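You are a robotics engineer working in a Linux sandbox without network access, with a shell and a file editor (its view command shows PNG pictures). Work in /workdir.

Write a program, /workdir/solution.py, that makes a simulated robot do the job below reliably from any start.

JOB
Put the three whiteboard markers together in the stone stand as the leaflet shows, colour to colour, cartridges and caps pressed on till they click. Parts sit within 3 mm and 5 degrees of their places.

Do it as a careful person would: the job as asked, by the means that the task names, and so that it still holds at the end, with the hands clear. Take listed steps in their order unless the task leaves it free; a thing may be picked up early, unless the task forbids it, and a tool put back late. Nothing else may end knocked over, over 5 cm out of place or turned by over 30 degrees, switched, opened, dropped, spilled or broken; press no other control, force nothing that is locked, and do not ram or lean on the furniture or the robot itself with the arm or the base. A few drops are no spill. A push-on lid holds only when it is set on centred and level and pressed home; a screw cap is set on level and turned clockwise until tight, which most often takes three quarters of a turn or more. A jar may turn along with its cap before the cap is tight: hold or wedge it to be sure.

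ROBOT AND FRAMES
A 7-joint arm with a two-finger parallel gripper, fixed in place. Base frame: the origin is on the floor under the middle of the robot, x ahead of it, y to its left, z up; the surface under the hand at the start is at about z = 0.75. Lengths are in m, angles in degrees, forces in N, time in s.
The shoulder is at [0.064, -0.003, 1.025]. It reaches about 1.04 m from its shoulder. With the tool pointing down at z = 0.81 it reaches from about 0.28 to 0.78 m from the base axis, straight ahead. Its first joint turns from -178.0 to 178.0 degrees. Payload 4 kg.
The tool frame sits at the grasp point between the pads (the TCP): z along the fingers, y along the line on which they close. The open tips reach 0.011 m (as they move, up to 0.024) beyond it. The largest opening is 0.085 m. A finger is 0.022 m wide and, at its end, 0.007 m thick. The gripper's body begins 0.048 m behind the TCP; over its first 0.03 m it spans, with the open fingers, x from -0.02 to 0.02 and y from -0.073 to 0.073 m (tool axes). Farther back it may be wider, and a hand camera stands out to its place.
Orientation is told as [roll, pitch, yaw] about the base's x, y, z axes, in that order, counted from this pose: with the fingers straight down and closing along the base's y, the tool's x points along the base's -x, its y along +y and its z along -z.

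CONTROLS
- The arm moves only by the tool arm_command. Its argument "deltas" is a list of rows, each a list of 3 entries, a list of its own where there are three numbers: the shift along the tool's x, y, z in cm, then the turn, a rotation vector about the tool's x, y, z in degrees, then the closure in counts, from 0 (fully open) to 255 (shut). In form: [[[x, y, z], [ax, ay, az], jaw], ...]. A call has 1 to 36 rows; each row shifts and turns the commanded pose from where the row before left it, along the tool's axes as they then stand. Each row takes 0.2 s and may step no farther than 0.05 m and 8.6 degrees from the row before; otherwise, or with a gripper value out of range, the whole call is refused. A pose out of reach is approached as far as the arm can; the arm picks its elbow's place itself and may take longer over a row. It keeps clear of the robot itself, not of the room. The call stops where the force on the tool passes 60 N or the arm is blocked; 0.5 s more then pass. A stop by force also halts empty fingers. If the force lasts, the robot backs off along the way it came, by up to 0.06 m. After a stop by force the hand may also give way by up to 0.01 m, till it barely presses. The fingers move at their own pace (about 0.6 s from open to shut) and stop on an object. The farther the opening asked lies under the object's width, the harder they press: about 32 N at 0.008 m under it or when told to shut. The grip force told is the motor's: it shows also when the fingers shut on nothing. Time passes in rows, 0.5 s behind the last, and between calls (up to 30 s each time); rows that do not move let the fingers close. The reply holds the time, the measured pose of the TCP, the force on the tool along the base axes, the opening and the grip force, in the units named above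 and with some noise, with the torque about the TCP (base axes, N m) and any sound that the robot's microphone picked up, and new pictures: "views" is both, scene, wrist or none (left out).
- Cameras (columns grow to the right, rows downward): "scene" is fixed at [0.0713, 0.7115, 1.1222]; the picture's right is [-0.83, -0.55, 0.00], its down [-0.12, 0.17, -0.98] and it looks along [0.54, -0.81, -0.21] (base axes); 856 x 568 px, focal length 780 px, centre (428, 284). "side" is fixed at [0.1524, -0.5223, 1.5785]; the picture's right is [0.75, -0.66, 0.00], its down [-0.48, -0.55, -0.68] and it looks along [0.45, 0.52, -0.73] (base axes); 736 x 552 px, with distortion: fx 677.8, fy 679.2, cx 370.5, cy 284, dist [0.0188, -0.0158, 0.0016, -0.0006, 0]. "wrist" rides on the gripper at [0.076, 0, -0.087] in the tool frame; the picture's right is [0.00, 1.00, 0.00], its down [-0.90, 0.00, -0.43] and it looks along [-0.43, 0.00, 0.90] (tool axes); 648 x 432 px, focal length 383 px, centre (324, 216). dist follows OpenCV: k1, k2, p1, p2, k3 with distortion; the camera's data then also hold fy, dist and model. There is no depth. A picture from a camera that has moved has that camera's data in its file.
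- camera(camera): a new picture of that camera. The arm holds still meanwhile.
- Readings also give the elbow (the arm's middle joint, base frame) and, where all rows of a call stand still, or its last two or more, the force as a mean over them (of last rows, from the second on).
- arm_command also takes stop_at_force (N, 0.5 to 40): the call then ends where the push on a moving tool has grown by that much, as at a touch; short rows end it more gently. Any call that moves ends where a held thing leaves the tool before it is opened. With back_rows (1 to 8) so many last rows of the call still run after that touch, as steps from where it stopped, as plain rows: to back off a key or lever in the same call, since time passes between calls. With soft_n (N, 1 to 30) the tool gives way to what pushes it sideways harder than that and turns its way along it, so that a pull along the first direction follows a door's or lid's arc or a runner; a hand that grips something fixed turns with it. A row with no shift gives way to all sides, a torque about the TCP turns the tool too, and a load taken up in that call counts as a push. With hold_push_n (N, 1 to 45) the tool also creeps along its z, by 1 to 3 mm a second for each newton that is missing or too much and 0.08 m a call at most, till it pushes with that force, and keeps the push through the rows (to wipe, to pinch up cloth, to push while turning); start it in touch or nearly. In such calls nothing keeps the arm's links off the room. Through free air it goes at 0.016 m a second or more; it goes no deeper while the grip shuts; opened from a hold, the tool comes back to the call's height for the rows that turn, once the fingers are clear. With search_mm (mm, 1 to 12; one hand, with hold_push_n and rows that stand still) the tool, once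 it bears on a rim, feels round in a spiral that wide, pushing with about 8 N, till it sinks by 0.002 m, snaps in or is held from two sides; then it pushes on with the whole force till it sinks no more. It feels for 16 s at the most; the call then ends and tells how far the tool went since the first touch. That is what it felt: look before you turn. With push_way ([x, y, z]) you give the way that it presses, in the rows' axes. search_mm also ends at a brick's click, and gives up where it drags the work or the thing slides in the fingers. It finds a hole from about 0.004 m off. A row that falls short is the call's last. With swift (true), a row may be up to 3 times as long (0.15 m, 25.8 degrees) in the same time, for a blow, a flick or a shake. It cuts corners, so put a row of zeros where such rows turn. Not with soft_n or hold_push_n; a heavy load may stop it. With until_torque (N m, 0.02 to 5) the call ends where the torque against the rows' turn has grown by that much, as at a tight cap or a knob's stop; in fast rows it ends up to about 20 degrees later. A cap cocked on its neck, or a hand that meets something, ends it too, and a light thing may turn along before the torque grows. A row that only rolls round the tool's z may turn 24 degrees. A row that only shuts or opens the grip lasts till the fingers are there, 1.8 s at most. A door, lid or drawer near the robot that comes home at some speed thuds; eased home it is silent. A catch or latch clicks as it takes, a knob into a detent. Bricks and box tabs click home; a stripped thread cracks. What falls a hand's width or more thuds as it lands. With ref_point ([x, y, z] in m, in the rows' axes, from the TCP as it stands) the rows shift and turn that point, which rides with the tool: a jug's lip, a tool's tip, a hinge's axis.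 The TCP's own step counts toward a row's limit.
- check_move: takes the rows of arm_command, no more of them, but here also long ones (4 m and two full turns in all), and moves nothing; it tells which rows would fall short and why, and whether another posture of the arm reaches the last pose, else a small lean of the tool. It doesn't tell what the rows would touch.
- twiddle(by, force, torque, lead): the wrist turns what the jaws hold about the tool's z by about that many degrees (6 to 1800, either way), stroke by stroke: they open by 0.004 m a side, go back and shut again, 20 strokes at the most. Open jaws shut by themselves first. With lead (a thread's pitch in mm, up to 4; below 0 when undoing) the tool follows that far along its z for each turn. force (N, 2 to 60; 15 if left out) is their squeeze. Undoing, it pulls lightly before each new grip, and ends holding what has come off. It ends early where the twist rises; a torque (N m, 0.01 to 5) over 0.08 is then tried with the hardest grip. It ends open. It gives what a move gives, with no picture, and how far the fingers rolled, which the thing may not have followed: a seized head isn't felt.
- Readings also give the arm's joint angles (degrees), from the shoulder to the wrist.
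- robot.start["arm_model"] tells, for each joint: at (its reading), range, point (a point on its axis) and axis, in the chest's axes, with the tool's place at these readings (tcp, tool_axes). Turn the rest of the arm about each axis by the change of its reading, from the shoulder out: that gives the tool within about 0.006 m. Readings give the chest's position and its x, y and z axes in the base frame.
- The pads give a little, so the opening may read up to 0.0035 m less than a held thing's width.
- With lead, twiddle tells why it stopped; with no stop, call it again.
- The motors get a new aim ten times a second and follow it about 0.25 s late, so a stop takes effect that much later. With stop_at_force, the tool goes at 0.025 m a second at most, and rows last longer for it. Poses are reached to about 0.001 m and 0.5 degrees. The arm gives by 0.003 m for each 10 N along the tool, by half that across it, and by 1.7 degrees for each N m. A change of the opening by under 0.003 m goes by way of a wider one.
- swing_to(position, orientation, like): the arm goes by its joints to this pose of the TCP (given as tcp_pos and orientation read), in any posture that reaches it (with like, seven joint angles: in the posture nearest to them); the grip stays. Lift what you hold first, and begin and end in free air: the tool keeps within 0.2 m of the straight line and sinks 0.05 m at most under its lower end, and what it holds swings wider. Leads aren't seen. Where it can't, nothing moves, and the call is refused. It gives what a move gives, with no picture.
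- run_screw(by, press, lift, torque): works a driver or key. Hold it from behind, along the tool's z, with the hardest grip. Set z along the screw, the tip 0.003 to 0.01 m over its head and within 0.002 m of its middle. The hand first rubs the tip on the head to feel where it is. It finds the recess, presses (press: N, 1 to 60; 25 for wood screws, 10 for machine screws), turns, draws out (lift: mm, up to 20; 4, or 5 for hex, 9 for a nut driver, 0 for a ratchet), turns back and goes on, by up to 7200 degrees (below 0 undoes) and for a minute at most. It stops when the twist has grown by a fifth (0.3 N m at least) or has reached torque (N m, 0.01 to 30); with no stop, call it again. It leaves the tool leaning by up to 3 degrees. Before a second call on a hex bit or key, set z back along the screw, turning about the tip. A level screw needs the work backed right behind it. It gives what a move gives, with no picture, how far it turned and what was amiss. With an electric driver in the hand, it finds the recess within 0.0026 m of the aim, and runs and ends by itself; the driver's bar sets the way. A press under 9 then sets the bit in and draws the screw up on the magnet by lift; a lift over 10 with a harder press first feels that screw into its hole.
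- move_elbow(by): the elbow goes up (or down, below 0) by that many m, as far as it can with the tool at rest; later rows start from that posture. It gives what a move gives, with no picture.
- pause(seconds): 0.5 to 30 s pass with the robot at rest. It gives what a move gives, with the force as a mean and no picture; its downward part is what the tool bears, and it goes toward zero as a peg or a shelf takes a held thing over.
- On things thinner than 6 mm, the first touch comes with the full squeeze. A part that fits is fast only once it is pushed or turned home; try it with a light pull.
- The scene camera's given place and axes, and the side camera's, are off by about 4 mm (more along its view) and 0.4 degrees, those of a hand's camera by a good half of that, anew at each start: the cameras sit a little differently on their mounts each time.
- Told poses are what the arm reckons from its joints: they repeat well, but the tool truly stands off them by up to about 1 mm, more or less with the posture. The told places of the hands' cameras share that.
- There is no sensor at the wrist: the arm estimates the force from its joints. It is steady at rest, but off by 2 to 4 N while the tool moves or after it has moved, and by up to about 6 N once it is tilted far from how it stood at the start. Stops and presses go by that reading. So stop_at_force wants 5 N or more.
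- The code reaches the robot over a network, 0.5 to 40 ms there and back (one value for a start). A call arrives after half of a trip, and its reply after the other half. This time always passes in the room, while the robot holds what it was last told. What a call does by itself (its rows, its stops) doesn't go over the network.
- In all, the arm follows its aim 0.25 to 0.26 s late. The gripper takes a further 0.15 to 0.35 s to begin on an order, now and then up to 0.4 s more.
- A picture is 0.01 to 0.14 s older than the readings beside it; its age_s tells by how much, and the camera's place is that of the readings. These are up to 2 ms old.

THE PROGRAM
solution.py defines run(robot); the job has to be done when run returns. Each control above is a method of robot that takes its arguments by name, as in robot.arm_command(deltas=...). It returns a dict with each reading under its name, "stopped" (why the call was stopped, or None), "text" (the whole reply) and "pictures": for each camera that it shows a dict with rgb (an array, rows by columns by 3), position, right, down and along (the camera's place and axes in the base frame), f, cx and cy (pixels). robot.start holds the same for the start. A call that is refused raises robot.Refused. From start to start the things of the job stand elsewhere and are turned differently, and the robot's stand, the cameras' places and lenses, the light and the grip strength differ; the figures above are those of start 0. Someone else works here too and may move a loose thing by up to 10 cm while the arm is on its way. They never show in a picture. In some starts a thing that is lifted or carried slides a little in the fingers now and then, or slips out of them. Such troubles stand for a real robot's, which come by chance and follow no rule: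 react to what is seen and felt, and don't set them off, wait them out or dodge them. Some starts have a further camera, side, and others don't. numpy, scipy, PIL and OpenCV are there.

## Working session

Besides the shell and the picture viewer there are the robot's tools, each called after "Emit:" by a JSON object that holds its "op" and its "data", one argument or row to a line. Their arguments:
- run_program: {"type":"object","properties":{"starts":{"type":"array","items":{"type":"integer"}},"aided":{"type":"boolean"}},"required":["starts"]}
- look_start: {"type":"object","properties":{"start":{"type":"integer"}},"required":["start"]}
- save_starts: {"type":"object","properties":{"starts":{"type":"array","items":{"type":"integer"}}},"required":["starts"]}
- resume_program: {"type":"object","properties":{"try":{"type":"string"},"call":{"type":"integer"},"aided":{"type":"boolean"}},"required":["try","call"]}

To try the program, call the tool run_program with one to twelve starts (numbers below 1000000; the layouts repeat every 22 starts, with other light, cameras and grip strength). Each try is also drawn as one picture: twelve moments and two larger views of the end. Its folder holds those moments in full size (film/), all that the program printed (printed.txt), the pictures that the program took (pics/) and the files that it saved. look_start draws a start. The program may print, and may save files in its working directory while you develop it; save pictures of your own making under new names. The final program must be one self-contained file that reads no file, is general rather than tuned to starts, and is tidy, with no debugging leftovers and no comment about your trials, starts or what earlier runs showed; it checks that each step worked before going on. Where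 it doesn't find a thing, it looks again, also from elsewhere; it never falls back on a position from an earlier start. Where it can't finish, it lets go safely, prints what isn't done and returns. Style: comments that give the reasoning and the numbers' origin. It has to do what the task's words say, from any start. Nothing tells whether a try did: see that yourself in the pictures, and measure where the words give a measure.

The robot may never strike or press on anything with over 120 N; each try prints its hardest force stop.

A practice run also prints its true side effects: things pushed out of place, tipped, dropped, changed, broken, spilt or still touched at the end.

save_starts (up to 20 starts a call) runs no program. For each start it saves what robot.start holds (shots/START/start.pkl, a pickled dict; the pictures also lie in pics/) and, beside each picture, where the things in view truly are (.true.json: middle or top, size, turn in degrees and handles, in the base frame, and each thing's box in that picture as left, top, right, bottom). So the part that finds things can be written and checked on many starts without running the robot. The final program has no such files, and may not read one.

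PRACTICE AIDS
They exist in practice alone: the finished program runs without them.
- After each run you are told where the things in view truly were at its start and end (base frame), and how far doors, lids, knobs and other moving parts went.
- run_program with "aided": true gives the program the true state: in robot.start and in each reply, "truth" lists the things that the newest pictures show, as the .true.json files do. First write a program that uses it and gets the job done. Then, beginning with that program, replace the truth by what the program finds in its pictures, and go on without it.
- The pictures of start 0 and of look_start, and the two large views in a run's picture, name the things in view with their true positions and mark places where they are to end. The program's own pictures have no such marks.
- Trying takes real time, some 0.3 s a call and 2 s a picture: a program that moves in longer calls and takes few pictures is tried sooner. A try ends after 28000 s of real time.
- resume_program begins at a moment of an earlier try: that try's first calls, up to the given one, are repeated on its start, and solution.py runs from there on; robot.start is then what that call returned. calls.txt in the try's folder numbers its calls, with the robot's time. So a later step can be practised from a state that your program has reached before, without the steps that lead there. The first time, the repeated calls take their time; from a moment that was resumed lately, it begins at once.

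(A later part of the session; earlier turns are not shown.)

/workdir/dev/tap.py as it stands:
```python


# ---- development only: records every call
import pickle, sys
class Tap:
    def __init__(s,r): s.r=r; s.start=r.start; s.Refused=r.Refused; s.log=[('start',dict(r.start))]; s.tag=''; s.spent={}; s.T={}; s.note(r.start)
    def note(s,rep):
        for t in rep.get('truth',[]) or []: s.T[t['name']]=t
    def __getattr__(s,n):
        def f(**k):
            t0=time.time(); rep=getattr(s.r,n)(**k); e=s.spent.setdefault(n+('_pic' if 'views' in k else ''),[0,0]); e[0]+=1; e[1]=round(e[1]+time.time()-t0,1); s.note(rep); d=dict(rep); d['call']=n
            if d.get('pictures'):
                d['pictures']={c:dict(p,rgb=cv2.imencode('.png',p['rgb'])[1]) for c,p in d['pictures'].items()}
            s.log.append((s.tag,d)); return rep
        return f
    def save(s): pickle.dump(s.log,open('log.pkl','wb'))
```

Emit:
{"op": "run_program", "data": {
  "starts": [67,70,71,75,78,80,83,85],
  "aided": true
}}

```text
start 67: the program ran to its end; ended at 1050 s after 643 calls; force stops 0; side effects: none; picture: runs/016_start67/film.png
truly, at the start (base frame, m): black marker barrel middle [0.58, 0.195, 0.806], turned -90.0 degrees; red marker barrel middle [0.58, 0.14, 0.806], turned -90.0 degrees; blue marker barrel middle [0.58, 0.25, 0.806], turned -90.0 degrees; black ink cartridge middle [0.64, -0.29, 0.817], turned -90.0 degrees; black ribbed cap middle [0.693, -0.314, 0.781], turned -16.0 degrees; red ink cartridge middle [0.64, -0.18, 0.817], turned -90.0 degrees; red ribbed cap middle [0.728, -0.135, 0.781], turned 123.0 degrees; blue ink cartridge middle [0.64, -0.235, 0.817], turned -90.0 degrees; blue ribbed cap middle [0.501, -0.076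, 0.781], turned -156.0 degrees; wooden bead middle [0.5, 0.351, 0.771], turned -65.0 degrees; wooden bead middle [0.486, 0.358, 0.771], turned -90.0 degrees; wooden bead middle [0.515, 0.344, 0.771], turned -40.0 degrees; wooden bead middle [0.529, 0.337, 0.771], turned -14.0 degrees; wooden bead middle [0.509, 0.364, 0.771], turned 60.0 degrees; wooden bead middle [0.495, 0.371, 0.771], turned 35.0 degrees; wooden bead middle [0.543, 0.33, 0.771], turned 10.0 degrees
truly, at the end (base frame, m): black marker barrel middle [0.6, 0.04, 0.816], turned -150.0 degrees; red marker barrel middle [0.6, -0.021, 0.816], turned 148.0 degrees; blue marker barrel middle [0.6, -0.08, 0.816], turned -106.0 degrees; black ink cartridge middle [0.484, -0.02, 0.767], turned -122.0 degrees; black ribbed cap middle [0.693, -0.314, 0.781], turned -16.0 degrees; red ink cartridge middle [0.6, -0.021, 0.842], turned 105.0 degrees; red ribbed cap middle [0.6, -0.021, 0.889], turned 102.0 degrees; blue ink cartridge middle [0.6, -0.08, 0.842], turned -75.0 degrees; blue ribbed cap middle [0.6, -0.08, 0.889], turned -164.0 degrees; stone marker stand middle [0.6, -0.02, 0.78], turned -90.0 degrees; marker work board middle [0.6, -0.02, 0.768], turned -90.0 degrees; marker leaflet middle [0.852, -0.01, 0.883], turned -90.0 degrees
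truly, parts that move: binder clip lever turns from 0 (shut) to 38 (open) degrees: -0 at the start, -0 to -0 on the way, -0 at the end; case lid turns from 0 (shut) to 170 (open) degrees: -0 at the start, -0 to -0 on the way, -0 at the end
out of the fingers.
Trouble: the black cartridge slipped out of the fingers.
Trouble: the arm fell short of a pose.
Trouble: the arm fell short of a pose.
Trouble: the arm fell short of a pose.
Trouble: the arm fell short of a pose.
Trouble: the arm fell short of a pose.
Trouble: the arm fell short of a pose.
Trouble: the arm fell short of a pose.
Trouble: the red cartridge slipped out of the fingers.
Trouble: the red cartridge slipped out of the fingers.
Trouble: the red cap slipped out of the fingers.
Trouble: the blue cap slipped out of the fingers.
Not in place: black cartridge, black cap

start 70: the program ran to its end; ended at 1632 s after 1060 calls; force stops 0; side effects: none; picture: runs/016_start70/film.png
truly, at the start (base frame, m): black marker barrel middle [0.68, 0.095, 0.806], turned -90.0 degrees; red marker barrel middle [0.68, 0.04, 0.806], turned -90.0 degrees; blue marker barrel middle [0.68, 0.15, 0.806], turned -90.0 degrees; black ink cartridge middle [0.74, -0.39, 0.817], turned -90.0 degrees; black ribbed cap middle [0.675, -0.35, 0.781], turned 121.0 degrees; red ink cartridge middle [0.74, -0.28, 0.817], turned -90.0 degrees; red ribbed cap middle [0.578, -0.356, 0.781], turned 36.0 degrees; blue ink cartridge middle [0.74, -0.335, 0.817], turned -90.0 degrees; blue ribbed cap middle [0.562, -0.466, 0.772], turned -160.0 degrees
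truly, at the end (base frame, m): black marker barrel middle [0.699, -0.059, 0.816], turned -150.0 degrees; red marker barrel middle [0.699, -0.12, 0.816], turned -85.0 degrees; blue marker barrel middle [0.7, -0.18, 0.816], turned -88.0 degrees; black ink cartridge middle [0.699, -0.06, 0.842], turned -30.0 degrees; black ribbed cap middle [0.699, -0.06, 0.889], turned 151.0 degrees; red ink cartridge middle [0.699, -0.12, 0.842], turned -44.0 degrees; red ribbed cap middle [0.699, -0.12, 0.889], turned 67.0 degrees; blue ink cartridge middle [0.7, -0.18, 0.842], turned -47.0 degrees; blue ribbed cap middle [0.51, -0.072, 0.759], turned -90.0 degrees; stone marker stand middle [0.7, -0.12, 0.78], turned -90.0 degrees; marker work board middle [0.7, -0.12, 0.768], turned -90.0 degrees; wooden bead middle [0.643, 0.23, 0.771], turned 10.0 degrees; wooden bead middle [0.629, 0.237, 0.771], turned -14.0 degrees; wooden bead middle [0.615, 0.244, 0.771], turned -40.0 degrees; wooden bead middle [0.6, 0.251, 0.771], turned -65.0 degrees; wooden bead middle [0.586, 0.258, 0.771], turned -90.0 degrees
truly, parts that move: paper drawer slides from 0 (shut) to 300 (open) mm: 0 at the start, 0 to 0 on the way, 0 at the end; binder clip lever turns from 0 (shut) to 38 (open) degrees: -0 at the start, -0 to -0 on the way, -0 at the end; case lid turns from 0 (shut) to 170 (open) degrees: -0 at the start, -0 to -0 on the way, -0 at the end
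Trouble: the red barrel slipped out of the fingers.
Trouble: the blue barrel slipped out of the fingers.
Trouble: the blue cap slipped out of the fingers.
Trouble: the blue cap does not go in.
Trouble: the blue cap slipped out of the fingers.
Trouble: the blue cap does not go in.
Trouble: the blue cap does not go in.
Trouble: the blue cap does not go in.
Trouble: the blue cap does not go in.
Trouble: the blue cap does not go in.
Not in place: blue cap

start 71: the program ran to its end; ended at 1280 s after 676 calls; force stops 0; side effects: wb blue cap on the floor; picture: runs/016_start71/film.png
truly, at the start (base frame, m): black marker barrel middle [0.58, 0.145, 0.806], turned -90.0 degrees; red marker barrel middle [0.58, 0.09, 0.806], turned -90.0 degrees; blue marker barrel middle [0.58, 0.2, 0.806], turned -90.0 degrees; black ink cartridge middle [0.64, -0.34, 0.817], turned -90.0 degrees; black ribbed cap middle [0.725, -0.208, 0.781], turned -6.0 degrees; red ink cartridge middle [0.64, -0.23, 0.817], turned -90.0 degrees; red ribbed cap middle [0.581, -0.376, 0.781], turned 164.0 degrees; blue ink cartridge middle [0.64, -0.285, 0.817], turned -90.0 degrees; blue ribbed cap middle [0.52, -0.017, 0.781], turned 68.0 degrees; stone marker stand middle [0.6, -0.07, 0.78], turned -90.0 degrees; marker work board middle [0.6, -0.07, 0.768], turned -90.0 degrees; paper drawer middle [0.389, -0.248, 0.649], slid to 0.0 (shut 0.0, open 0.3); scribble pad middle [0.545, -0.5, 0.754], turned -98.0 degrees; marker leaflet middle [0.852, -0.06, 0.883], turned -90.0 degrees
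truly, at the end (base frame, m): black marker barrel middle [0.6, -0.01, 0.816], turned -164.0 degrees; red marker barrel middle [0.6, -0.07, 0.816], turned -105.0 degrees; blue marker barrel middle [0.6, -0.131, 0.816], turned 46.0 degrees; black ink cartridge middle [0.6, -0.01, 0.842], turned -42.0 degrees; black ribbed cap middle [0.6, -0.01, 0.889], turned 106.0 degrees; red ink cartridge middle [0.6, -0.07, 0.842], turned -45.0 degrees; red ribbed cap middle [0.523, -0.255, 0.768], turned -135.0 degrees; blue ink cartridge middle [0.6, -0.131, 0.842], turned 167.0 degrees; blue ribbed cap middle [0.261, -0.172, 0.009], turned 114.0 degrees; stone marker stand middle [0.6, -0.07, 0.78], turned -90.0 degrees; marker work board middle [0.6, -0.07, 0.768], turned -90.0 degrees; marker leaflet middle [0.852, -0.06, 0.883], turned -90.0 degrees; wooden bead middle [0.543, 0.279, 0.772], turned 10.0 degrees; wooden bead middle [0.529, 0.286, 0.772], turned -14.0 degrees; wooden bead middle [0.552, 0.292, 0.772], turned 135.0 degrees; wooden bead middle [0.515, 0.294, 0.772], turned -40.0 degrees
truly, parts that move: paper drawer slides from 0 (shut) to 300 (open) mm: 0 at the start, 0 to 0 on the way, 0 at the end; case lid turns from 0 (shut) to 170 (open) degrees: -0 at the start, -0 to -0 on the way, -0 at the end; binder clip lever turns from 0 (shut) to 38 (open) degrees: -0 at the start, -0 to -0 on the way, -0 at the end; upper notebook cover turns from 0 (shut) to 178 (open) degrees: -0 at the start, -0 to -0 on the way, -0 at the end; lower notebook cover turns from 0 (shut) to 178 (open) degrees: -0 at the start, -0 to -0 on the way, -0 at the end
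hand cannot get at the red cap.
Trouble: the red cap is nowhere to be seen.
Trouble: the red cap is nowhere to be seen.
Trouble: the blue cap is not where it was a moment ago.
Trouble: the blue cap is not where it was a moment ago.
Trouble: the blue cap is not where it was a moment ago.
Trouble: the blue cap is not where it was a moment ago.
Trouble: the blue cap is not where it was a moment ago.
Trouble: the blue cap is not where it was a moment ago.
Trouble: the blue cap is not where it was a moment ago.
Trouble: the blue cap is not where it was a moment ago.
Not in place: red cap, blue cap

start 75: the program ran to its end; ended at 888 s after 622 calls; force stops 0; side effects: none; picture: runs/016_start75/film.png
truly, at the start (base frame, m): black marker barrel middle [0.68, 0.195, 0.806], turned -90.0 degrees; red marker barrel middle [0.68, 0.14, 0.806], turned -90.0 degrees; blue marker barrel middle [0.68, 0.25, 0.806], turned -90.0 degrees; black ink cartridge middle [0.74, -0.29, 0.817], turned -90.0 degrees; black ribbed cap middle [0.694, -0.363, 0.772], turned 50.0 degrees; red ink cartridge middle [0.74, -0.18, 0.817], turned -90.0 degrees; red ribbed cap middle [0.523, -0.274, 0.772], turned 112.0 degrees; blue ink cartridge middle [0.74, -0.235, 0.817], turned -90.0 degrees; blue ribbed cap middle [0.663, -0.209, 0.781], turned -80.0 degrees; wooden bead middle [0.586, 0.358, 0.771], turned -90.0 degrees; wooden bead middle [0.6, 0.351, 0.771], turned -65.0 degrees; wooden bead middle [0.595, 0.371, 0.771], turned 35.0 degrees; wooden bead middle [0.615, 0.344, 0.771], turned -40.0 degrees; wooden bead middle [0.609, 0.364, 0.771], turned 60.0 degrees; wooden bead middle [0.629, 0.337, 0.771], turned -14.0 degrees; wooden bead middle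 [0.6, 0.385, 0.771], turned 160.0 degrees
truly, at the end (base frame, m): black marker barrel middle [0.699, 0.04, 0.816], turned -152.0 degrees; red marker barrel middle [0.7, -0.02, 0.816], turned -105.0 degrees; blue marker barrel middle [0.7, -0.08, 0.816], turned -85.0 degrees; black ink cartridge middle [0.699, 0.04, 0.842], turned -44.0 degrees; black ribbed cap middle [0.699, 0.04, 0.889], turned 64.0 degrees; red ink cartridge middle [0.7, -0.02, 0.842], turned -58.0 degrees; red ribbed cap middle [0.7, -0.02, 0.889], turned 92.0 degrees; blue ink cartridge middle [0.7, -0.08, 0.842], turned -61.0 degrees; blue ribbed cap middle [0.7, -0.08, 0.889], turned -76.0 degrees; stone marker stand middle [0.7, -0.02, 0.78], turned -90.0 degrees; marker work board middle [0.7, -0.02, 0.768], turned -90.0 degrees
truly, parts that move: paper drawer slides from 0 (shut) to 300 (open) mm: 0 at the start, 0 to 0 on the way, 0 at the end; binder clip lever turns from 0 (shut) to 38 (open) degrees: -0 at the start, -0 to -0 on the way, -0 at the end; case lid turns from 0 (shut) to 170 (open) degrees: -0 at the start, -0 to -0 on the way, -0 at the end
Trouble: the black barrel slipped out of the fingers.
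Trouble: the red barrel slipped out of the fingers.
Trouble: the blue barrel slipped out of the fingers.
Trouble: the red cartridge slipped out of the fingers.
Trouble: the blue cartridge slipped out of the fingers.
Trouble: the black cap slipped out of the fingers.
Trouble: the red cap slipped out of the fingers.
Trouble: the blue cap slipped out of the fingers.
All three markers are together.

start 78: the program ran to its end; ended at 1560 s after 1116 calls; force stops 0; side effects: none; picture: runs/016_start78/film.png
truly, at the start (base frame, m): black marker barrel middle [0.68, 0.245, 0.806], turned -90.0 degrees; red marker barrel middle [0.68, 0.19, 0.806], turned -90.0 degrees; blue marker barrel middle [0.68, 0.3, 0.806], turned -90.0 degrees; black ink cartridge middle [0.74, -0.24, 0.817], turned -90.0 degrees; black ribbed cap middle [0.68, -0.248, 0.781], turned -81.0 degrees; red ink cartridge middle [0.74, -0.13, 0.817], turned -90.0 degrees; red ribbed cap middle [0.602, -0.082, 0.781], turned -37.0 degrees; blue ink cartridge middle [0.74, -0.185, 0.817], turned -90.0 degrees; blue ribbed cap middle [0.775, -0.222, 0.781], turned 68.0 degrees; stone marker stand middle [0.7, 0.03, 0.78], turned -90.0 degrees; marker work board middle [0.7, 0.03, 0.768], turned -90.0 degrees; paper drawer middle [0.489, -0.148, 0.649], slid to 0.0 (shut 0.0, open 0.3); scribble pad middle [0.645, -0.4, 0.754], turned -98.0 degrees
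truly, at the end (base frame, m): black marker barrel middle [0.699, 0.09, 0.816], turned -136.0 degrees; red marker barrel middle [0.7, 0.03, 0.816], turned -105.0 degrees; blue marker barrel middle [0.7, -0.031, 0.816], turned -121.0 degrees; black ink cartridge middle [0.699, 0.09, 0.842], turned -30.0 degrees; black ribbed cap middle [0.709, -0.097, 0.768], turned 179.0 degrees; red ink cartridge middle [0.7, 0.03, 0.842], turned -45.0 degrees; red ribbed cap middle [0.59, 0.004, 0.768], turned -3.0 degrees; blue ink cartridge middle [0.7, -0.031, 0.842], turned 108.0 degrees; blue ribbed cap middle [0.7, -0.031, 0.889], turned 68.0 degrees; stone marker stand middle [0.7, 0.03, 0.78], turned -90.0 degrees; marker work board middle [0.7, 0.03, 0.768], turned -90.0 degrees
truly, parts that move: paper drawer slides from 0 (shut) to 300 (open) mm: 0 at the start, 0 to 0 on the way, 0 at the end; binder clip lever turns from 0 (shut) to 38 (open) degrees: -0 at the start, -0 to -0 on the way, -0 at the end; case lid turns from 0 (shut) to 170 (open) degrees: -0 at the start, -0 to -0 on the way, -0 at the end
Trouble: the blue cartridge slipped out of the fingers.
Trouble: the black cap slipped out of the fingers.
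Trouble: the hand cannot get at the black cap.
Trouble: the black cap is nowhere to be seen.
Trouble: the black cap is nowhere to be seen.
Trouble: the red cap slipped out of the fingers.
Trouble: the red cap does not go in.
Trouble: the red cap does not go in.
Trouble: the red cap does not go in.
Trouble: the red cap does not go in.
Trouble: the red cap does not go in.
Trouble: the red cap does not go in.
Trouble: the red cap does not go in.
Not in place: black cap, red cap

start 80: the program ran to its end; ended at 665 s after 443 calls; force stops 0; side effects: none; picture: runs/016_start80/film.png
truly, at the start (base frame, m): black marker barrel middle [0.58, 0.145, 0.806], turned -90.0 degrees; red marker barrel middle [0.58, 0.09, 0.806], turned -90.0 degrees; blue marker barrel middle [0.58, 0.2, 0.806], turned -90.0 degrees; black ink cartridge middle [0.64, -0.34, 0.817], turned -90.0 degrees; black ribbed cap middle [0.68, -0.293, 0.781], turned 152.0 degrees; red ink cartridge middle [0.64, -0.23, 0.817], turned -90.0 degrees; red ribbed cap middle [0.731, -0.06, 0.781], turned -26.0 degrees; blue ink cartridge middle [0.64, -0.285, 0.817], turned -90.0 degrees; blue ribbed cap middle [0.535, -0.372, 0.781], turned 17.0 degrees; stone marker stand middle [0.6, -0.07, 0.78], turned -90.0 degrees; marker work board middle [0.6, -0.07, 0.768], turned -90.0 degrees; wooden bead middle [0.543, 0.28, 0.771], turned 10.0 degrees; marker leaflet middle [0.852, -0.06, 0.883], turned -90.0 degrees; wooden bead middle [0.529, 0.287, 0.771], turned -14.0 degrees; wooden bead middle [0.515, 0.294, 0.771], turned -40.0 degrees; paper drawer middle [0.389, -0.248, 0.649], slid to 0.0 (shut 0.0, open 0.3)
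truly, at the end (base frame, m): black marker barrel middle [0.601, -0.01, 0.816], turned -150.0 degrees; red marker barrel middle [0.6, -0.07, 0.816], turned -107.0 degrees; blue marker barrel middle [0.599, -0.13, 0.816], turned -105.0 degrees; black ink cartridge middle [0.561, -0.242, 0.767], turned 37.0 degrees; black ribbed cap middle [0.68, -0.293, 0.781], turned 152.0 degrees; red ink cartridge middle [0.6, -0.07, 0.842], turned -119.0 degrees; red ribbed cap middle [0.6, -0.07, 0.889], turned -25.0 degrees; blue ink cartridge middle [0.599, -0.13, 0.842], turned -59.0 degrees; blue ribbed cap middle [0.599, -0.13, 0.889], turned -180.0 degrees; stone marker stand middle [0.6, -0.07, 0.78], turned -90.0 degrees; marker work board middle [0.6, -0.07, 0.768], turned -90.0 degrees; marker leaflet middle [0.852, -0.06, 0.883], turned -90.0 degrees; wooden bead middle [0.543, 0.28, 0.771], turned 10.0 degrees; wooden bead middle [0.529, 0.287, 0.771], turned -14.0 degrees; wooden bead middle [0.551, 0.293, 0.771], turned 135.0 degrees; wooden bead middle [0.515, 0.294, 0.771], turned -40.0 degrees
truly, parts that move: paper drawer slides from 0 (shut) to 300 (open) mm: 0 at the start, 0 to 0 on the way, 0 at the end; case lid turns from 0 (shut) to 170 (open) degrees: -0 at the start, -0 to -0 on the way, -0 at the end
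Trouble: the black cartridge slipped out of the fingers.
Trouble: the hand cannot get at the black cartridge.
Trouble: the black cartridge is nowhere to be seen.
Trouble: the black cartridge is nowhere to be seen.
Trouble: the red cartridge slipped out of the fingers.
Trouble: the blue cap slipped out of the fingers.
Not in place: black cartridge, black cap

start 83: the program ran to its end; ended at 1154 s after 729 calls; force stops 0; side effects: none; picture: runs/016_start83/film.png
truly, at the start (base frame, m): black marker barrel middle [0.63, 0.045, 0.806], turned -90.0 degrees; red marker barrel middle [0.63, -0.01, 0.806], turned -90.0 degrees; blue marker barrel middle [0.63, 0.1, 0.806], turned -90.0 degrees; black ink cartridge middle [0.69, -0.44, 0.817], turned -90.0 degrees; black ribbed cap middle [0.572, -0.17, 0.781], turned -158.0 degrees; red ink cartridge middle [0.69, -0.33, 0.817], turned -90.0 degrees; red ribbed cap middle [0.625, -0.416, 0.781], turned 120.0 degrees; blue ink cartridge middle [0.69, -0.385, 0.817], turned -90.0 degrees; blue ribbed cap middle [0.618, -0.368, 0.781], turned 47.0 degrees; paper drawer middle [0.439, -0.348, 0.649], slid to 0.0 (shut 0.0, open 0.3)
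truly, at the end (base frame, m): black marker barrel middle [0.649, -0.11, 0.816], turned -51.0 degrees; red marker barrel middle [0.65, -0.171, 0.816], turned -14.0 degrees; blue marker barrel middle [0.65, -0.231, 0.816], turned -105.0 degrees; black ink cartridge middle [0.649, -0.11, 0.842], turned 157.0 degrees; black ribbed cap middle [0.585, -0.098, 0.768], turned -121.0 degrees; red ink cartridge middle [0.65, -0.171, 0.842], turned -28.0 degrees; red ribbed cap middle [0.65, -0.171, 0.889], turned 155.0 degrees; blue ink cartridge middle [0.65, -0.231, 0.842], turned -165.0 degrees; blue ribbed cap middle [0.65, -0.231, 0.889], turned -7.0 degrees; stone marker stand middle [0.65, -0.17, 0.78], turned -90.0 degrees; wooden bead middle [0.593, 0.18, 0.771], turned 10.0 degrees; wooden bead middle [0.579, 0.187, 0.771], turned -14.0 degrees; wooden bead middle [0.565, 0.194, 0.771], turned -40.0 degrees; wooden bead middle [0.601, 0.193, 0.771], turned 135.0 degrees; wooden bead middle [0.55, 0.201, 0.771], turned -65.0 degrees; wooden bead middle [0.588, 0.2, 0.771], turned 109.0 degrees
truly, parts that move: paper drawer slides from 0 (shut) to 300 (open) mm: 0 at the start, 0 to 0 on the way, 0 at the end; binder clip lever turns from 0 (shut) to 38 (open) degrees: -0 at the start, -0 to -0 on the way, -0 at the end; case lid turns from 0 (shut) to 170 (open) degrees: -0 at the start, -0 to -0 on the way, -0 at the end
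ed out of the fingers.
Trouble: the red barrel slipped out of the fingers.
Trouble: the black cartridge slipped out of the fingers.
Trouble: the red cartridge slipped out of the fingers.
Trouble: the blue cartridge slipped out of the fingers.
Trouble: the blue cartridge does not go in.
Trouble: the black cap slipped out of the fingers.
Trouble: the hand cannot get at the black cap.
Trouble: the black cap is nowhere to be seen.
Trouble: the black cap is nowhere to be seen.
Trouble: the red cap slipped out of the fingers.
Trouble: the blue cap slipped out of the fingers.
Not in place: black cap

start 85: the program ran to its end; ended at 1808 s after 1047 calls; force stops 0; side effects: none; picture: runs/016_start85/film.png
truly, at the start (base frame, m): black marker barrel middle [0.58, 0.145, 0.806], turned -90.0 degrees; red marker barrel middle [0.58, 0.09, 0.806], turned -90.0 degrees; blue marker barrel middle [0.58, 0.2, 0.806], turned -90.0 degrees; black ink cartridge middle [0.64, -0.34, 0.817], turned -90.0 degrees; black ribbed cap middle [0.593, -0.245, 0.781], turned -145.0 degrees; red ink cartridge middle [0.64, -0.23, 0.817], turned -90.0 degrees; red ribbed cap middle [0.715, -0.181, 0.781], turned -56.0 degrees; blue ink cartridge middle [0.64, -0.285, 0.817], turned -90.0 degrees; blue ribbed cap middle [0.705, -0.056, 0.781], turned 113.0 degrees; wooden bead middle [0.486, 0.308, 0.771], turned -90.0 degrees; wooden bead middle [0.5, 0.301, 0.771], turned -65.0 degrees; wooden bead middle [0.515, 0.294, 0.771], turned -40.0 degrees; wooden bead middle [0.529, 0.287, 0.771], turned -14.0 degrees; wooden bead middle [0.543, 0.28, 0.771], turned 10.0 degrees; wooden bead middle [0.495, 0.321, 0.771], turned 35.0 degrees; wooden bead middle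 [0.509, 0.314, 0.771], turned 60.0 degrees
truly, at the end (base frame, m): black marker barrel middle [0.6, -0.011, 0.816], turned 118.0 degrees; red marker barrel middle [0.6, -0.07, 0.816], turned 135.0 degrees; blue marker barrel middle [0.6, -0.129, 0.816], turned -17.0 degrees; black ink cartridge middle [0.6, -0.011, 0.842], turned 175.0 degrees; black ribbed cap middle [0.6, -0.011, 0.889], turned -37.0 degrees; red ink cartridge middle [0.323, 0.097, 0.758], turned 74.0 degrees; red ribbed cap middle [0.715, -0.181, 0.781], turned -56.0 degrees; blue ink cartridge middle [0.6, -0.129, 0.842], turned -76.0 degrees; blue ribbed cap middle [0.6, -0.129, 0.889], turned 97.0 degrees; stone marker stand middle [0.6, -0.07, 0.78], turned -90.0 degrees; marker work board middle [0.6, -0.07, 0.768], turned -90.0 degrees; marker leaflet middle [0.852, -0.06, 0.883], turned -90.0 degrees; wooden bead middle [0.543, 0.28, 0.771], turned 10.0 degrees; wooden bead middle [0.529, 0.287, 0.771], turned -14.0 degrees; wooden bead middle [0.551, 0.293, 0.771], turned 135.0 degrees; wooden bead middle [0.515, 0.294, 0.771], turned -40.0 degrees
truly, parts that move: case lid turns from 0 (shut) to 170 (open) degrees: -0 at the start, -0 to -0 on the way, -0 at the end; pen drawer slides from 0 (shut) to 300 (open) mm: 0 at the start, 0 to 0 on the way, 0 at the end; paper drawer slides from 0 (shut) to 300 (open) mm: 0 at the start, 0 to 0 on the way, 0 at the end
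ouble: the red barrel is no longer in its place.
Trouble: the red barrel is no longer in its place.
Trouble: the red barrel is no longer in its place.
Trouble: the black cap slipped out of the fingers.
Trouble: the black cartridge is no longer in its place.
Trouble: the black cartridge is no longer in its place.
Trouble: the black cartridge is no longer in its place.
Trouble: the black cartridge is no longer in its place.
Trouble: the black cartridge is no longer in its place.
While setting a part down, the black cap slipped out of the fingers.
Not in place: red barrel, red cartridge, red cap
```

```bash
cd /workdir && ls && wc -l src/* && cat build.sh && cat src/a_geo.py src/b_vis.py
```

```text
build.sh
dev
mont.py
pics
runs
shots
solution.py
src
start0
tab.py
  227 src/a_geo.py
  241 src/b_vis.py
  191 src/c_find.py
  150 src/d_arm.py
  334 src/e_job.py
  330 src/f_job.py
 1473 total
#!/bin/sh
# build.sh: clean program; build.sh d [hook]: with recording and logging
cd /workdir
if [ "$1" = d ]; then cat src/[a-z]_*.py dev/tap.py dev/dbg.py $2 | sed 's/^    return cap if vote >/    globals()["VOTE"]=vote\n&/' > solution.py; else cat src/[a-z]_*.py > solution.py; fi
python3 -c "import ast;ast.parse(open('solution.py').read())"
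"""Put three whiteboard markers together in their stone stand, colour to colour.

The wrist camera finds the stand by its three white rings, and the nine parts by their
colours and outlines. Barrels, cartridges and caps then go in, in the leaflet's order. Every
part is looked at just before it is gripped, in the fingers, and again once it is in place.

Lengths are in m and angles in degrees unless a name or a comment says otherwise. The sizes
of the kit and of the hand were measured in pictures.
"""
import itertools
from dataclasses import dataclass

import cv2
import numpy as np
from scipy.ndimage import maximum_filter
from scipy.optimize import least_squares
from scipy.spatial.transform import Rotation

MM = 0.001
X, Y, Z = np.eye(3)
COLOURS = ("black", "red", "blue")


class Trouble(Exception):
    """A step did not work; the text says what was seen or felt."""


class Lost(Trouble):
    """A part does not show anywhere on the table."""


# ---------------------------------------------------------------- geometry

def unit(v):
    return v / (np.linalg.norm(v, axis=-1, keepdims=True) + 1e-12)


def turn(vector):
    """The matrix of a rotation vector in degrees."""
    return Rotation.from_rotvec(np.radians(vector)).as_matrix()


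def turn_vector(matrix):
    return np.degrees(Rotation.from_matrix(matrix).as_rotvec())


def swing(a, b):
    """The shortest rotation vector that takes direction a to direction b."""
    normal = np.cross(a, b)
    return unit(normal) * np.degrees(np.arctan2(np.linalg.norm(normal), a @ b))


def bearing(v):
    return np.degrees(np.arctan2(v[1], v[0]))


def wrap(angle):
    return (angle + 180) % 360 - 180


def ramp(value, low, high):
    return np.clip((value - low) / (high - low), 0, 1)


def hand_axes(lean, heading=0.0):
    """Tool axes with the fingers leant from straight down toward the heading.

    The camera is on the side that they lean to. This keeps the last joint in the middle of
    its range, and at a lean of 25 the camera looks straight down.
    """
    return turn(heading * Z) @ turn(-lean * Y) @ np.diag([1.0, -1.0, -1.0])


@dataclass
class Box:
    centre: np.ndarray
    axes: np.ndarray
    half: np.ndarray

    @staticmethod
    def spanning(x, y, z):
        """An unturned box from its ranges in mm."""
        span = np.array([x, y, z]) * MM
        return Box(span.mean(1), np.eye(3), np.ptp(span, axis=1) / 2)

    def placed(self, origin, axes):
        return Box(origin + axes @ self.centre, axes @ self.axes, self.half)

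    def corners(self):
        signs = np.array(list(itertools.product((-1, 1), repeat=3)))
        return self.centre + (signs * self.half) @ self.axes.T


def clearance(these, those):
    """The least gap between two sets of boxes, by the separating-axis test.

    It never overstates the gap, and is below zero where two boxes overlap.
    """
    (ca, ra, ha), (cb, rb, hb) = (
        [np.array([getattr(b, k) for b in boxes]) for k in ("centre", "axes", "half")]
        for boxes in (these, those))
    ra, rb = np.broadcast_arrays(ra.transpose(0, 2, 1)[:, None], rb.transpose(0, 2, 1)[None])
    edges = np.cross(ra[:, :, :, None], rb[:, :, None]).reshape(*ra.shape[:2], 9, 3)
    ways = unit(np.concatenate([ra, rb, edges], axis=2))
    apart = np.abs(ways @ (ca[:, None] - cb[None])[..., None])
    apart -= np.abs(ways @ ra.swapaxes(2, 3)) @ ha[:, None, :, None]
    apart -= np.abs(ways @ rb.swapaxes(2, 3)) @ hb[None, :, :, None]
    return np.where(np.abs(ways).sum(-1) > 0.5, apart[..., 0], -1.0).max(2).min()


def heights(boxes):
    return np.array([box.corners()[:, 2] for box in boxes])


def tip_reach(gap):
    """How far the fingertips stand beyond the TCP: they swing on links 57 mm long."""
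    return np.sqrt((57 * MM) ** 2 - (gap / 2 - 5 * MM) ** 2) - 33 * MM


def hand_boxes(position, axes, gap):
    """The fingers, their links, the palm, the cameras and the wrist as boxes."""
    h, tip = gap / 2 / MM, tip_reach(gap) / MM
    spans = [((-20, 20), (-42, 42), (-80, -48)),
             ((-40, 40), (-42, 42), (-125, -78)),
             ((-54, -30), (-20, 20), (-124, -84)),
             ((30, 100), (-22, 22), (-122, -84)),
             ((35, 80), (-43, 43), (-165, -142)),
             ((-45, 45), (-45, 45), (-350, -125))]
    for s in (-1, 1):
        spans += [((-11, 11), (s * h, s * (h + 8)), (tip - 38, tip)),
                  ((-9, 9), (s * h, s * (h + 15)), (tip - 38, tip - 13)),
                  ((-14, 14), (s * (h + 2), s * (h + 27)), (tip - 52, tip - 30)),
                  ((-20, 20), (s * min(h + 2, 20), s * min(h + 48, 73)), (-85, tip - 48))]
    return [Box.spanning(*span).placed(position, axes) for span in spans]


# ---------------------------------------------------------------- the kit

@dataclass(eq=False)
class Kind:
    """A turned shape. Heights count from its foot, the end that is down in the marker."""
    name: str
    profile: np.ndarray    # rows of (height, radius)
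    coloured: tuple = ()   # the ranges of height that have the marker's colour
    circles: tuple = ()    # further edges: (height, radius, +1 if brighter outside, else -1)
    mark: float = 0.0      # a height well inside its colour
    hold: float = 0.0      # how far down it the pads reach
    width: float = 0.0     # the gap that the fingers tell when they hold it there
    mouth: float = 0.0     # over the stand's top: the top of what it goes into or onto
    seat: float = 0.0      # over the stand's top: its foot, once it is home

    @property
    def length(self):
        return self.profile[-1, 0]

    def radius(self, height):
        return np.interp(height, *self.profile.T, left=0, right=0)


def in_m(*rows):
    return np.array(rows, float) * MM


# The white line round each hole of the stand.
RING = Kind("ring", in_m((0, 0)),
            circles=((0, 17.4 * MM, 1), (0, 19.65 * MM, -1)))
BARREL = Kind("barrel", in_m((0, 7.2), (1.6, 8.75), (94.3, 8.75)),
              coloured=in_m((0, 19.5), (69.8, 87.5)),
              circles=((94.2 * MM, 6.75 * MM, 1), (87.5 * MM, 8.75 * MM, 0),
                       (69.8 * MM, 8.75 * MM, 0)),
              mark=79 * MM, hold=53 * MM, width=17.6 * MM, mouth=0.0, seat=-32 * MM)
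CARTRIDGE = Kind("cartridge",
                 in_m((0, 5.3), (1.1, 6.35), (80, 6.4), (80.1, 8.5), (84.2, 8.75), (84.25, 6.9),
                      (95.6, 6.65), (99.6, 5.6), (104.1, 3.95), (109, 3.45), (109.1, 2.35),
                      (113.2, 2.3), (115.5, 1.6), (117.1, 0.8)),
                 coloured=in_m((0, 117)),
                 circles=((84.2 * MM, 8.75 * MM, 1), (84.25 * MM, 6.9 * MM, -1),
                          (109 * MM, 3.45 * MM, 1), (109.1 * MM, 2.35 * MM, -1)),
                 mark=70 * MM, hold=85 * MM, width=13.6 * MM, mouth=62 * MM, seat=-18 * MM)
CAP = Kind("cap", in_m((0, 9.55), (41.8, 8.7), (43.5, 7.9)),
           coloured=in_m((0, 43.5)),
           circles=((43.5 * MM, 7.9 * MM, 0),),
           mark=22 * MM, hold=14 * MM, width=18 * MM, mouth=99 * MM, seat=66 * MM)
KINDS = (BARREL, CARTRIDGE, CAP)


@dataclass(eq=False)
class Part:
    kind: Kind
    colour: str
    foot: np.ndarray
    axes: np.ndarray       # the third column runs from the foot to the top

    @property
    def axis(self):
        return self.axes[:, 2]

    @property
    def tilt(self):
        return np.linalg.norm(swing(Z, self.axis))

    @property
    def key(self):
        return self.kind, self.colour

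    @property
    def middle(self):
        return self.at(self.kind.length / 2)

    def at(self, height):
        return self.foot + height * self.axis

    def placed(self, origin, axes):
        return Part(self.kind, self.colour, origin + axes @ self.foot, axes @ self.axes)

    def seen_from(self, origin, axes):
        return self.placed(-axes.T @ origin, axes.T)

    def reversed(self):
        return Part(self.kind, self.colour, self.at(self.kind.length), self.axes * [1, -1, -1])

    def box(self):
        radius = self.kind.profile[:, 1].max()
        return Box(self.middle, self.axes, np.array([radius, radius, self.kind.length / 2]))

    def __str__(self):
        return f"{self.colour} {self.kind.name}"


# ---------------------------------------------------------------- seeing

class View:
    """A picture of the wrist camera, with the pose of the tool when it was taken."""

    def __init__(self, picture, position, axes, gap, mount):
        self.f, self.centre = picture["f"], np.array([picture["cx"], picture["cy"]]) - 0.5
        self.rgb = np.asarray(picture["rgb"], np.float32)
        if "dist" in picture:    # straighten the picture, so that a pinhole model does for all
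            told, ideal = (np.array([[self.f, 0, self.centre[0]], [0, fy, self.centre[1]], Z])
                           for fy in (picture["fy"], self.f))
            self.rgb = cv2.undistort(self.rgb, told, np.array(picture["dist"]), None, ideal)
        self.position, self.axes, self.gap = position, axes, gap
        self.smooth = cv2.GaussianBlur(self.rgb, (0, 0), 0.7)
        self.grey, self.maps = np.zeros(3), {}
        self.set_mount(mount)

    def set_mount(self, mount):
        """mount: the camera's place and its right, down and along axes in the tool frame."""
        self.eye, self.eye_axes = self.position + self.axes @ mount[0], self.axes @ mount[1]
        self.depth = None

    def project(self, points):
        """Pixels and depths of points in the base frame."""
        local = (points - self.eye) @ self.eye_axes
        depth = np.maximum(local[..., 2], 1 * MM)
        return local[..., :2] / depth[..., None] * self.f + self.centre, depth

    def hide_behind(self, boxes):
        """Note how far the view is free, pixel by pixel, before it meets a box or the hand."""
        size = np.array(self.rgb.shape[1::-1])
        self.depth = np.full(self.rgb.shape[:2], 9.0, np.float32)
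        for box in list(boxes) + hand_boxes(self.position, self.axes, self.gap):
            pixels, depths = self.project(box.corners())
            (u0, v0), (u1, v1) = (np.clip(p, 0, size).astype(int)
                                  for p in (pixels.min(0), pixels.max(0) + 1))
            if depths.max() < 20 * MM or u0 == u1 or v0 == v1:
                continue
            u, v = (np.float32((g - c) / self.f) for g, c in
                    zip((np.arange(u0, u1)[None], np.arange(v0, v1)[:, None]), self.centre))
            start = (self.eye - box.centre) @ box.axes
            enter, leave = 0.0, 9.0
            for k, (a, b, c) in enumerate(np.float32(box.axes.T @ self.eye_axes)):
                rate = a * u + b * v + c + np.float32(1e-9)
                near, far = (np.float32(s * box.half[k] - start[k]) / rate for s in (-1, 1))
                enter = np.maximum(enter, np.minimum(near, far))
                leave = np.minimum(leave, np.maximum(near, far))
            patch = self.depth[v0:v1, u0:u1]
            np.minimum(patch, enter, out=patch, where=(enter < leave) & (enter > 0))
        self.depth = cv2.erode(self.depth, np.ones((3, 3), np.uint8))
        return self

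    def sample(self, image, pixels):
        flat = np.float32(pixels).reshape(-1, 2)
        rows = -(-len(flat) // 1024)    # OpenCV wants a map with two short sides
        grid = np.resize(flat, (rows, 1024, 2))
        values = cv2.remap(image, grid, None, cv2.INTER_LINEAR, borderMode=cv2.BORDER_REPLICATE)
        return values.reshape(rows * 1024, -1)[:len(flat)].reshape(
            pixels.shape[:-1] + image.shape[2:])

    def shows(self, points):
        """The pixels of points, and which of the points are in the picture and unhidden."""
        if self.depth is None:
            self.hide_behind([])
        pixels, depth = self.project(points)
        inner = np.clip(pixels, 2, np.array(self.rgb.shape[1::-1]) - 3)
        u, v = np.moveaxis(np.rint(inner).astype(int), -1, 0)
        return pixels, (inner == pixels).all(-1) & (depth < self.depth[v, u] + 2 * MM)

    def evidence(self, colour):
        """How much each pixel looks like a colour, from 0 to 1.

        Ratios of channels, taken against those of the grey stone, change neither with the
        light's strength nor with its tint. The logarithm of red over green is above 0.85 on
        the red parts and under 0.4 on wood; that of blue over the rest is above 0.35 on the
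        blue parts and near 0 on all that is grey. A black part is at most 0.3 times as bright
        as what lies round it, a deep shadow 0.35 times. White is less warm than the wood.
        """
        if not self.maps:
            r, g, b = np.moveaxis(np.log(self.smooth + 8) - np.float32(self.grey), -1, 0)
            bright = self.smooth.max(-1) + 1
            around = cv2.morphologyEx(bright, cv2.MORPH_OPEN, np.ones((9, 9)))
            around = cv2.morphologyEx(around, cv2.MORPH_CLOSE, np.ones((75, 75)))
            red, blue = ramp(r - g, 0.5, 0.8), ramp(b - (r + g) / 2, 0.15, 0.4)
            black = ramp(bright / around, 0.48, 0.3) * (1 - red) * (1 - blue)
            white = ramp(b - r, -0.38, -0.25) * (1 - black) * (1 - blue)
            # Closing fills the streaks that lamps leave on the glossy parts.
            self.maps = {name: cv2.morphologyEx(image, cv2.MORPH_CLOSE, np.ones((5, 5)))
                         for name, image in zip(COLOURS + ("white",), (black, red, blue, white))}
        return self.maps[colour]


def edge_points(part, eye):
    """Points on the edges that a part shows to an eye.

    Returns the points, the edges' directions, a direction out of the part at each, and the
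    sign of the step in brightness outward (0 where it depends on the background).
    """
    kind, sight = part.kind, (eye - part.foot) @ part.axes
    rows = []    # height, radius, angle round the axis, sign, slope (nan along a circle)
    for height, radius, sign in list(kind.circles) + [(h, r, 0) for h, r in kind.profile]:
        angles = np.linspace(0, 2 * np.pi, int(2 * np.pi * radius / (1.5 * MM)), endpoint=False)
        rows += [(height, radius, angle, sign, np.nan) for angle in angles]
    drawn = sum(int(2 * np.pi * radius / (1.5 * MM)) for _, radius, _ in kind.circles)
    for (h0, r0), (h1, r1) in zip(kind.profile, kind.profile[1:]):
        # A cone's outline runs where the line of sight grazes it.
        slope = (r1 - r0) / (h1 - h0)
        cosine = (r0 + slope * (sight[2] - h0)) / np.hypot(*sight[:2])
        if abs(cosine) < 1:
            seen = (h1 - h0) * np.hypot(*sight[:2]) / np.linalg.norm(sight - h0 * Z)
            for height in np.linspace(h0, h1, int(seen / (1.5 * MM)) + 2)[1:-1]:
                for side in (-1, 1):
                    angle = np.arctan2(sight[1], sight[0]) + side * np.arccos(cosine)
                    rows.append((height, r0 + slope * (height - h0), angle, 0, slope))
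    height, radius, angle, sign, slope = np.array(rows).T
    out = np.stack([np.cos(angle), np.sin(angle), 0 * angle], 1)
    points = out * radius[:, None] + height[:, None] * Z
    along = np.where(np.isnan(slope)[:, None], np.cross(Z, out), Z + out * slope[:, None])
    # Follow each line of sight both ways. With the part in front, the point is hidden. With
    # the part behind, it is not on the outline, and shows only if it is a drawn circle's.
    steps = np.geomspace(0.3 * MM, 120 * MM, 40)[:, None, None] * unit(sight - points)
    in_front, behind = (
        (np.hypot(path[..., 0], path[..., 1]) < kind.radius(path[..., 2]) - 0.1 * MM).any(0)
        for path in (points + steps, points - steps))
    keep = ~in_front & (~behind | (np.arange(len(points)) < drawn))
    points, along, out = (a[keep] @ part.axes.T for a in (points, along, out))
    return points + part.foot, along, out, sign[keep]


def measure_edges(part, view, reach):
    """Look across each edge of a part, up to `reach` pixels or so, for the picture's edge.

    Returns the points, how their pixels move across the edge per m of shift, the offsets
    found in pixels, and weights that grow with the contrast.
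    """
    points, along, out, sign = edge_points(part, view.eye)
    pixels, seen = view.shows(points)
    if not seen.any():
        return np.zeros((0, 3)), np.zeros((0, 3)), np.zeros(0), np.zeros(0)
    points, along, out, sign, pixels = (a[seen] for a in (points, along, out, sign, pixels))
    rates = np.stack([view.project(points + 1e-5 * e)[0] - pixels for e in (X, Y, Z)], 2) / 1e-5
    normal = unit((rates @ along[..., None])[:, ::-1, 0] * [1, -1])
    across = (normal[:, None] @ rates)[:, 0]
    flip = np.where((across * out).sum(1) < 0, -1, 1)[:, None]
    normal, across = normal * flip, across * flip
    count = int(4 * reach) + 3
    offsets = np.arange(-count, count + 1) * 0.5
    line = view.sample(view.smooth, pixels[:, None] + offsets[:, None] * normal[:, None])
    step = (line[:, 2:] - line[:, :-2]) / (line.mean(1, keepdims=True) + 20)
    strength = np.where(sign[:, None] == 0, np.linalg.norm(step, axis=2) / np.sqrt(3),
                        sign[:, None] * step.mean(2))
    before, here, after = strength[:, :-2], strength[:, 1:-1], strength[:, 2:]
    offsets = offsets[2:-2]
    merit = np.where((here > before) & (here >= after), here, 0)
    merit = merit * np.exp(-0.5 * (offsets / reach) ** 2)
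    best = np.arange(len(points)), merit.argmax(1)
    bend = np.minimum(before[best] - 2 * here[best] + after[best], -1e-6)
    found = offsets[best[1]] + np.clip(0.25 * (before[best] - after[best]) / bend, -0.25, 0.25)
    # Grain makes steps of up to 2 % a pixel; one of 12 % is a sure edge.
    return points, across, found, ramp(here[best], 0.02, 0.12) * (merit[best] > 0)


def fit(part, views, spread, pivot=0.0, reach=2.5 * MM):
    """Shift and tilt a part till its edges lie on those in the pictures.

    spread says how far the pose given may be off: three shifts of the point at the height
    `pivot` along the part's axes, in mm, and the tilts about its first two, in degrees.
    Returns the part and the share of its edges that were found within a pixel or so.
    """
    scale = np.array(spread) * np.array([MM] * 3 + [np.pi / 180] * 2)
    anchor, axes, state, share = part.at(pivot), part.axes, np.zeros(5), 0.0
    for narrowing in (1, 1, 0.7, 0.5, 0.35, 0.25, 0.15, 0.15, 0.15):
        matrix, vector, hits = np.eye(5), -state, [np.zeros(0)]
        for view in views:
            window = max(1.0, narrowing * reach * view.f / np.linalg.norm(anchor - view.eye))
            points, across, found, weight = measure_edges(part, view, min(window, 12))
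            hits.append(ramp(weight, 0, 0.3) * np.exp(-0.5 * (found / 0.8) ** 2))
            lever = np.cross(points - part.at(pivot), across)
            rows = np.hstack([across @ axes, lever @ axes[:, :2]]) * scale
            # Neighbouring points share their errors, so each counts as good to 1 pixel only.
            weight = weight / (1 + (found / (0.6 * window)) ** 2)
            matrix += rows.T @ (rows * weight[:, None])
            vector = vector + rows.T @ (weight * found)
        state = state + np.linalg.solve(matrix, vector)
        change = state * scale
        tilted = turn(np.degrees(axes[:, :2] @ change[3:])) @ axes
        part = Part(part.kind, part.colour, anchor + axes @ change[:3] - pivot * tilted[:, 2],
                    tilted)
        hits = np.concatenate(hits)
        share = hits.sum() / max(len(hits), 20)
    return part, share


def mean_of(values, chosen):
    return (values * chosen).sum(-1) / (chosen.sum(-1) + 1e-9)


def likeness(kind, colour, feet, ups, views, lowest=0.0):
    """How well poses of a part (feet and axes, a row each) explain the colours seen.

    It is the evidence for the colour inside the outline less that just outside it, as a mean
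    over the views that show most of the part: near 0.8 for the true pose. Heights under
    `lowest` are left out, for a part that stands in a hole.
    """
    levels = np.arange(kind.length - 3 * MM, lowest + 2 * MM, -6 * MM)[::-1]
    radii = kind.radius(levels)[:, None]
    tinted = np.array([any(a < h < b for a, b in kind.coloured) for h in levels])
    spine = feet[:, None] + levels[:, None] * ups[:, None]
    total, count = np.zeros(len(feet)), np.zeros(len(feet))
    for view in views:
        sight = unit(spine.mean(1) - view.eye)
        side = unit(np.cross(ups, sight) + 1e-6)[:, None]
        onward = np.cross(sight[:, None], side)
        slant = np.abs((sight * ups).sum(1))[:, None, None]
        # Colours are read on the surface that faces the eye.
        front = unit(np.cross(side, ups[:, None]))
        front *= -np.sign((front * sight[:, None]).sum(-1, keepdims=True))
        inside = np.stack([spine + radii * (k * side + np.sqrt(1 - k * k) * front)
                           for k in (-0.6, 0, 0.6)], 2).reshape(len(feet), -1, 3)
        rim = [spine[:, tinted] + s * (radii[tinted] + 2.5 * MM) * side for s in (-1, 1)]
        for end, s in ((0, -1), (-1, 1)):
            if tinted[end] and (s > 0 or lowest == 0):
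                tip = spine[:, [end]] + s * 3 * MM * ups[:, None]
                tip = tip + s * (radii[end] * slant + 2.5 * MM) * onward
                rim += [tip + k * radii[end] * side for k in (-0.5, 0, 0.5)]
        pixels, seen = view.shows(inside)
        if not seen.any():
            continue
        inked = np.repeat(tinted, 3)
        within = mean_of(view.sample(view.evidence(colour), pixels), seen & inked)
        if not tinted.all():
            within *= 0.4 + 0.6 * mean_of(view.sample(view.evidence("white"), pixels), seen & ~inked)
        pixels, clear = view.shows(np.concatenate(rim, 1))
        spill = mean_of(view.sample(view.evidence(colour), pixels), clear)
        # Seen end on, a glossy side mirrors the table instead of showing its colour.
        trust = ramp(seen[:, inked].mean(1), 0.5, 0.9) * ramp(slant[:, 0, 0], 0.99, 0.92)
        total += trust * (within - spill)
        count += trust
    return total / (count + 0.2)
```

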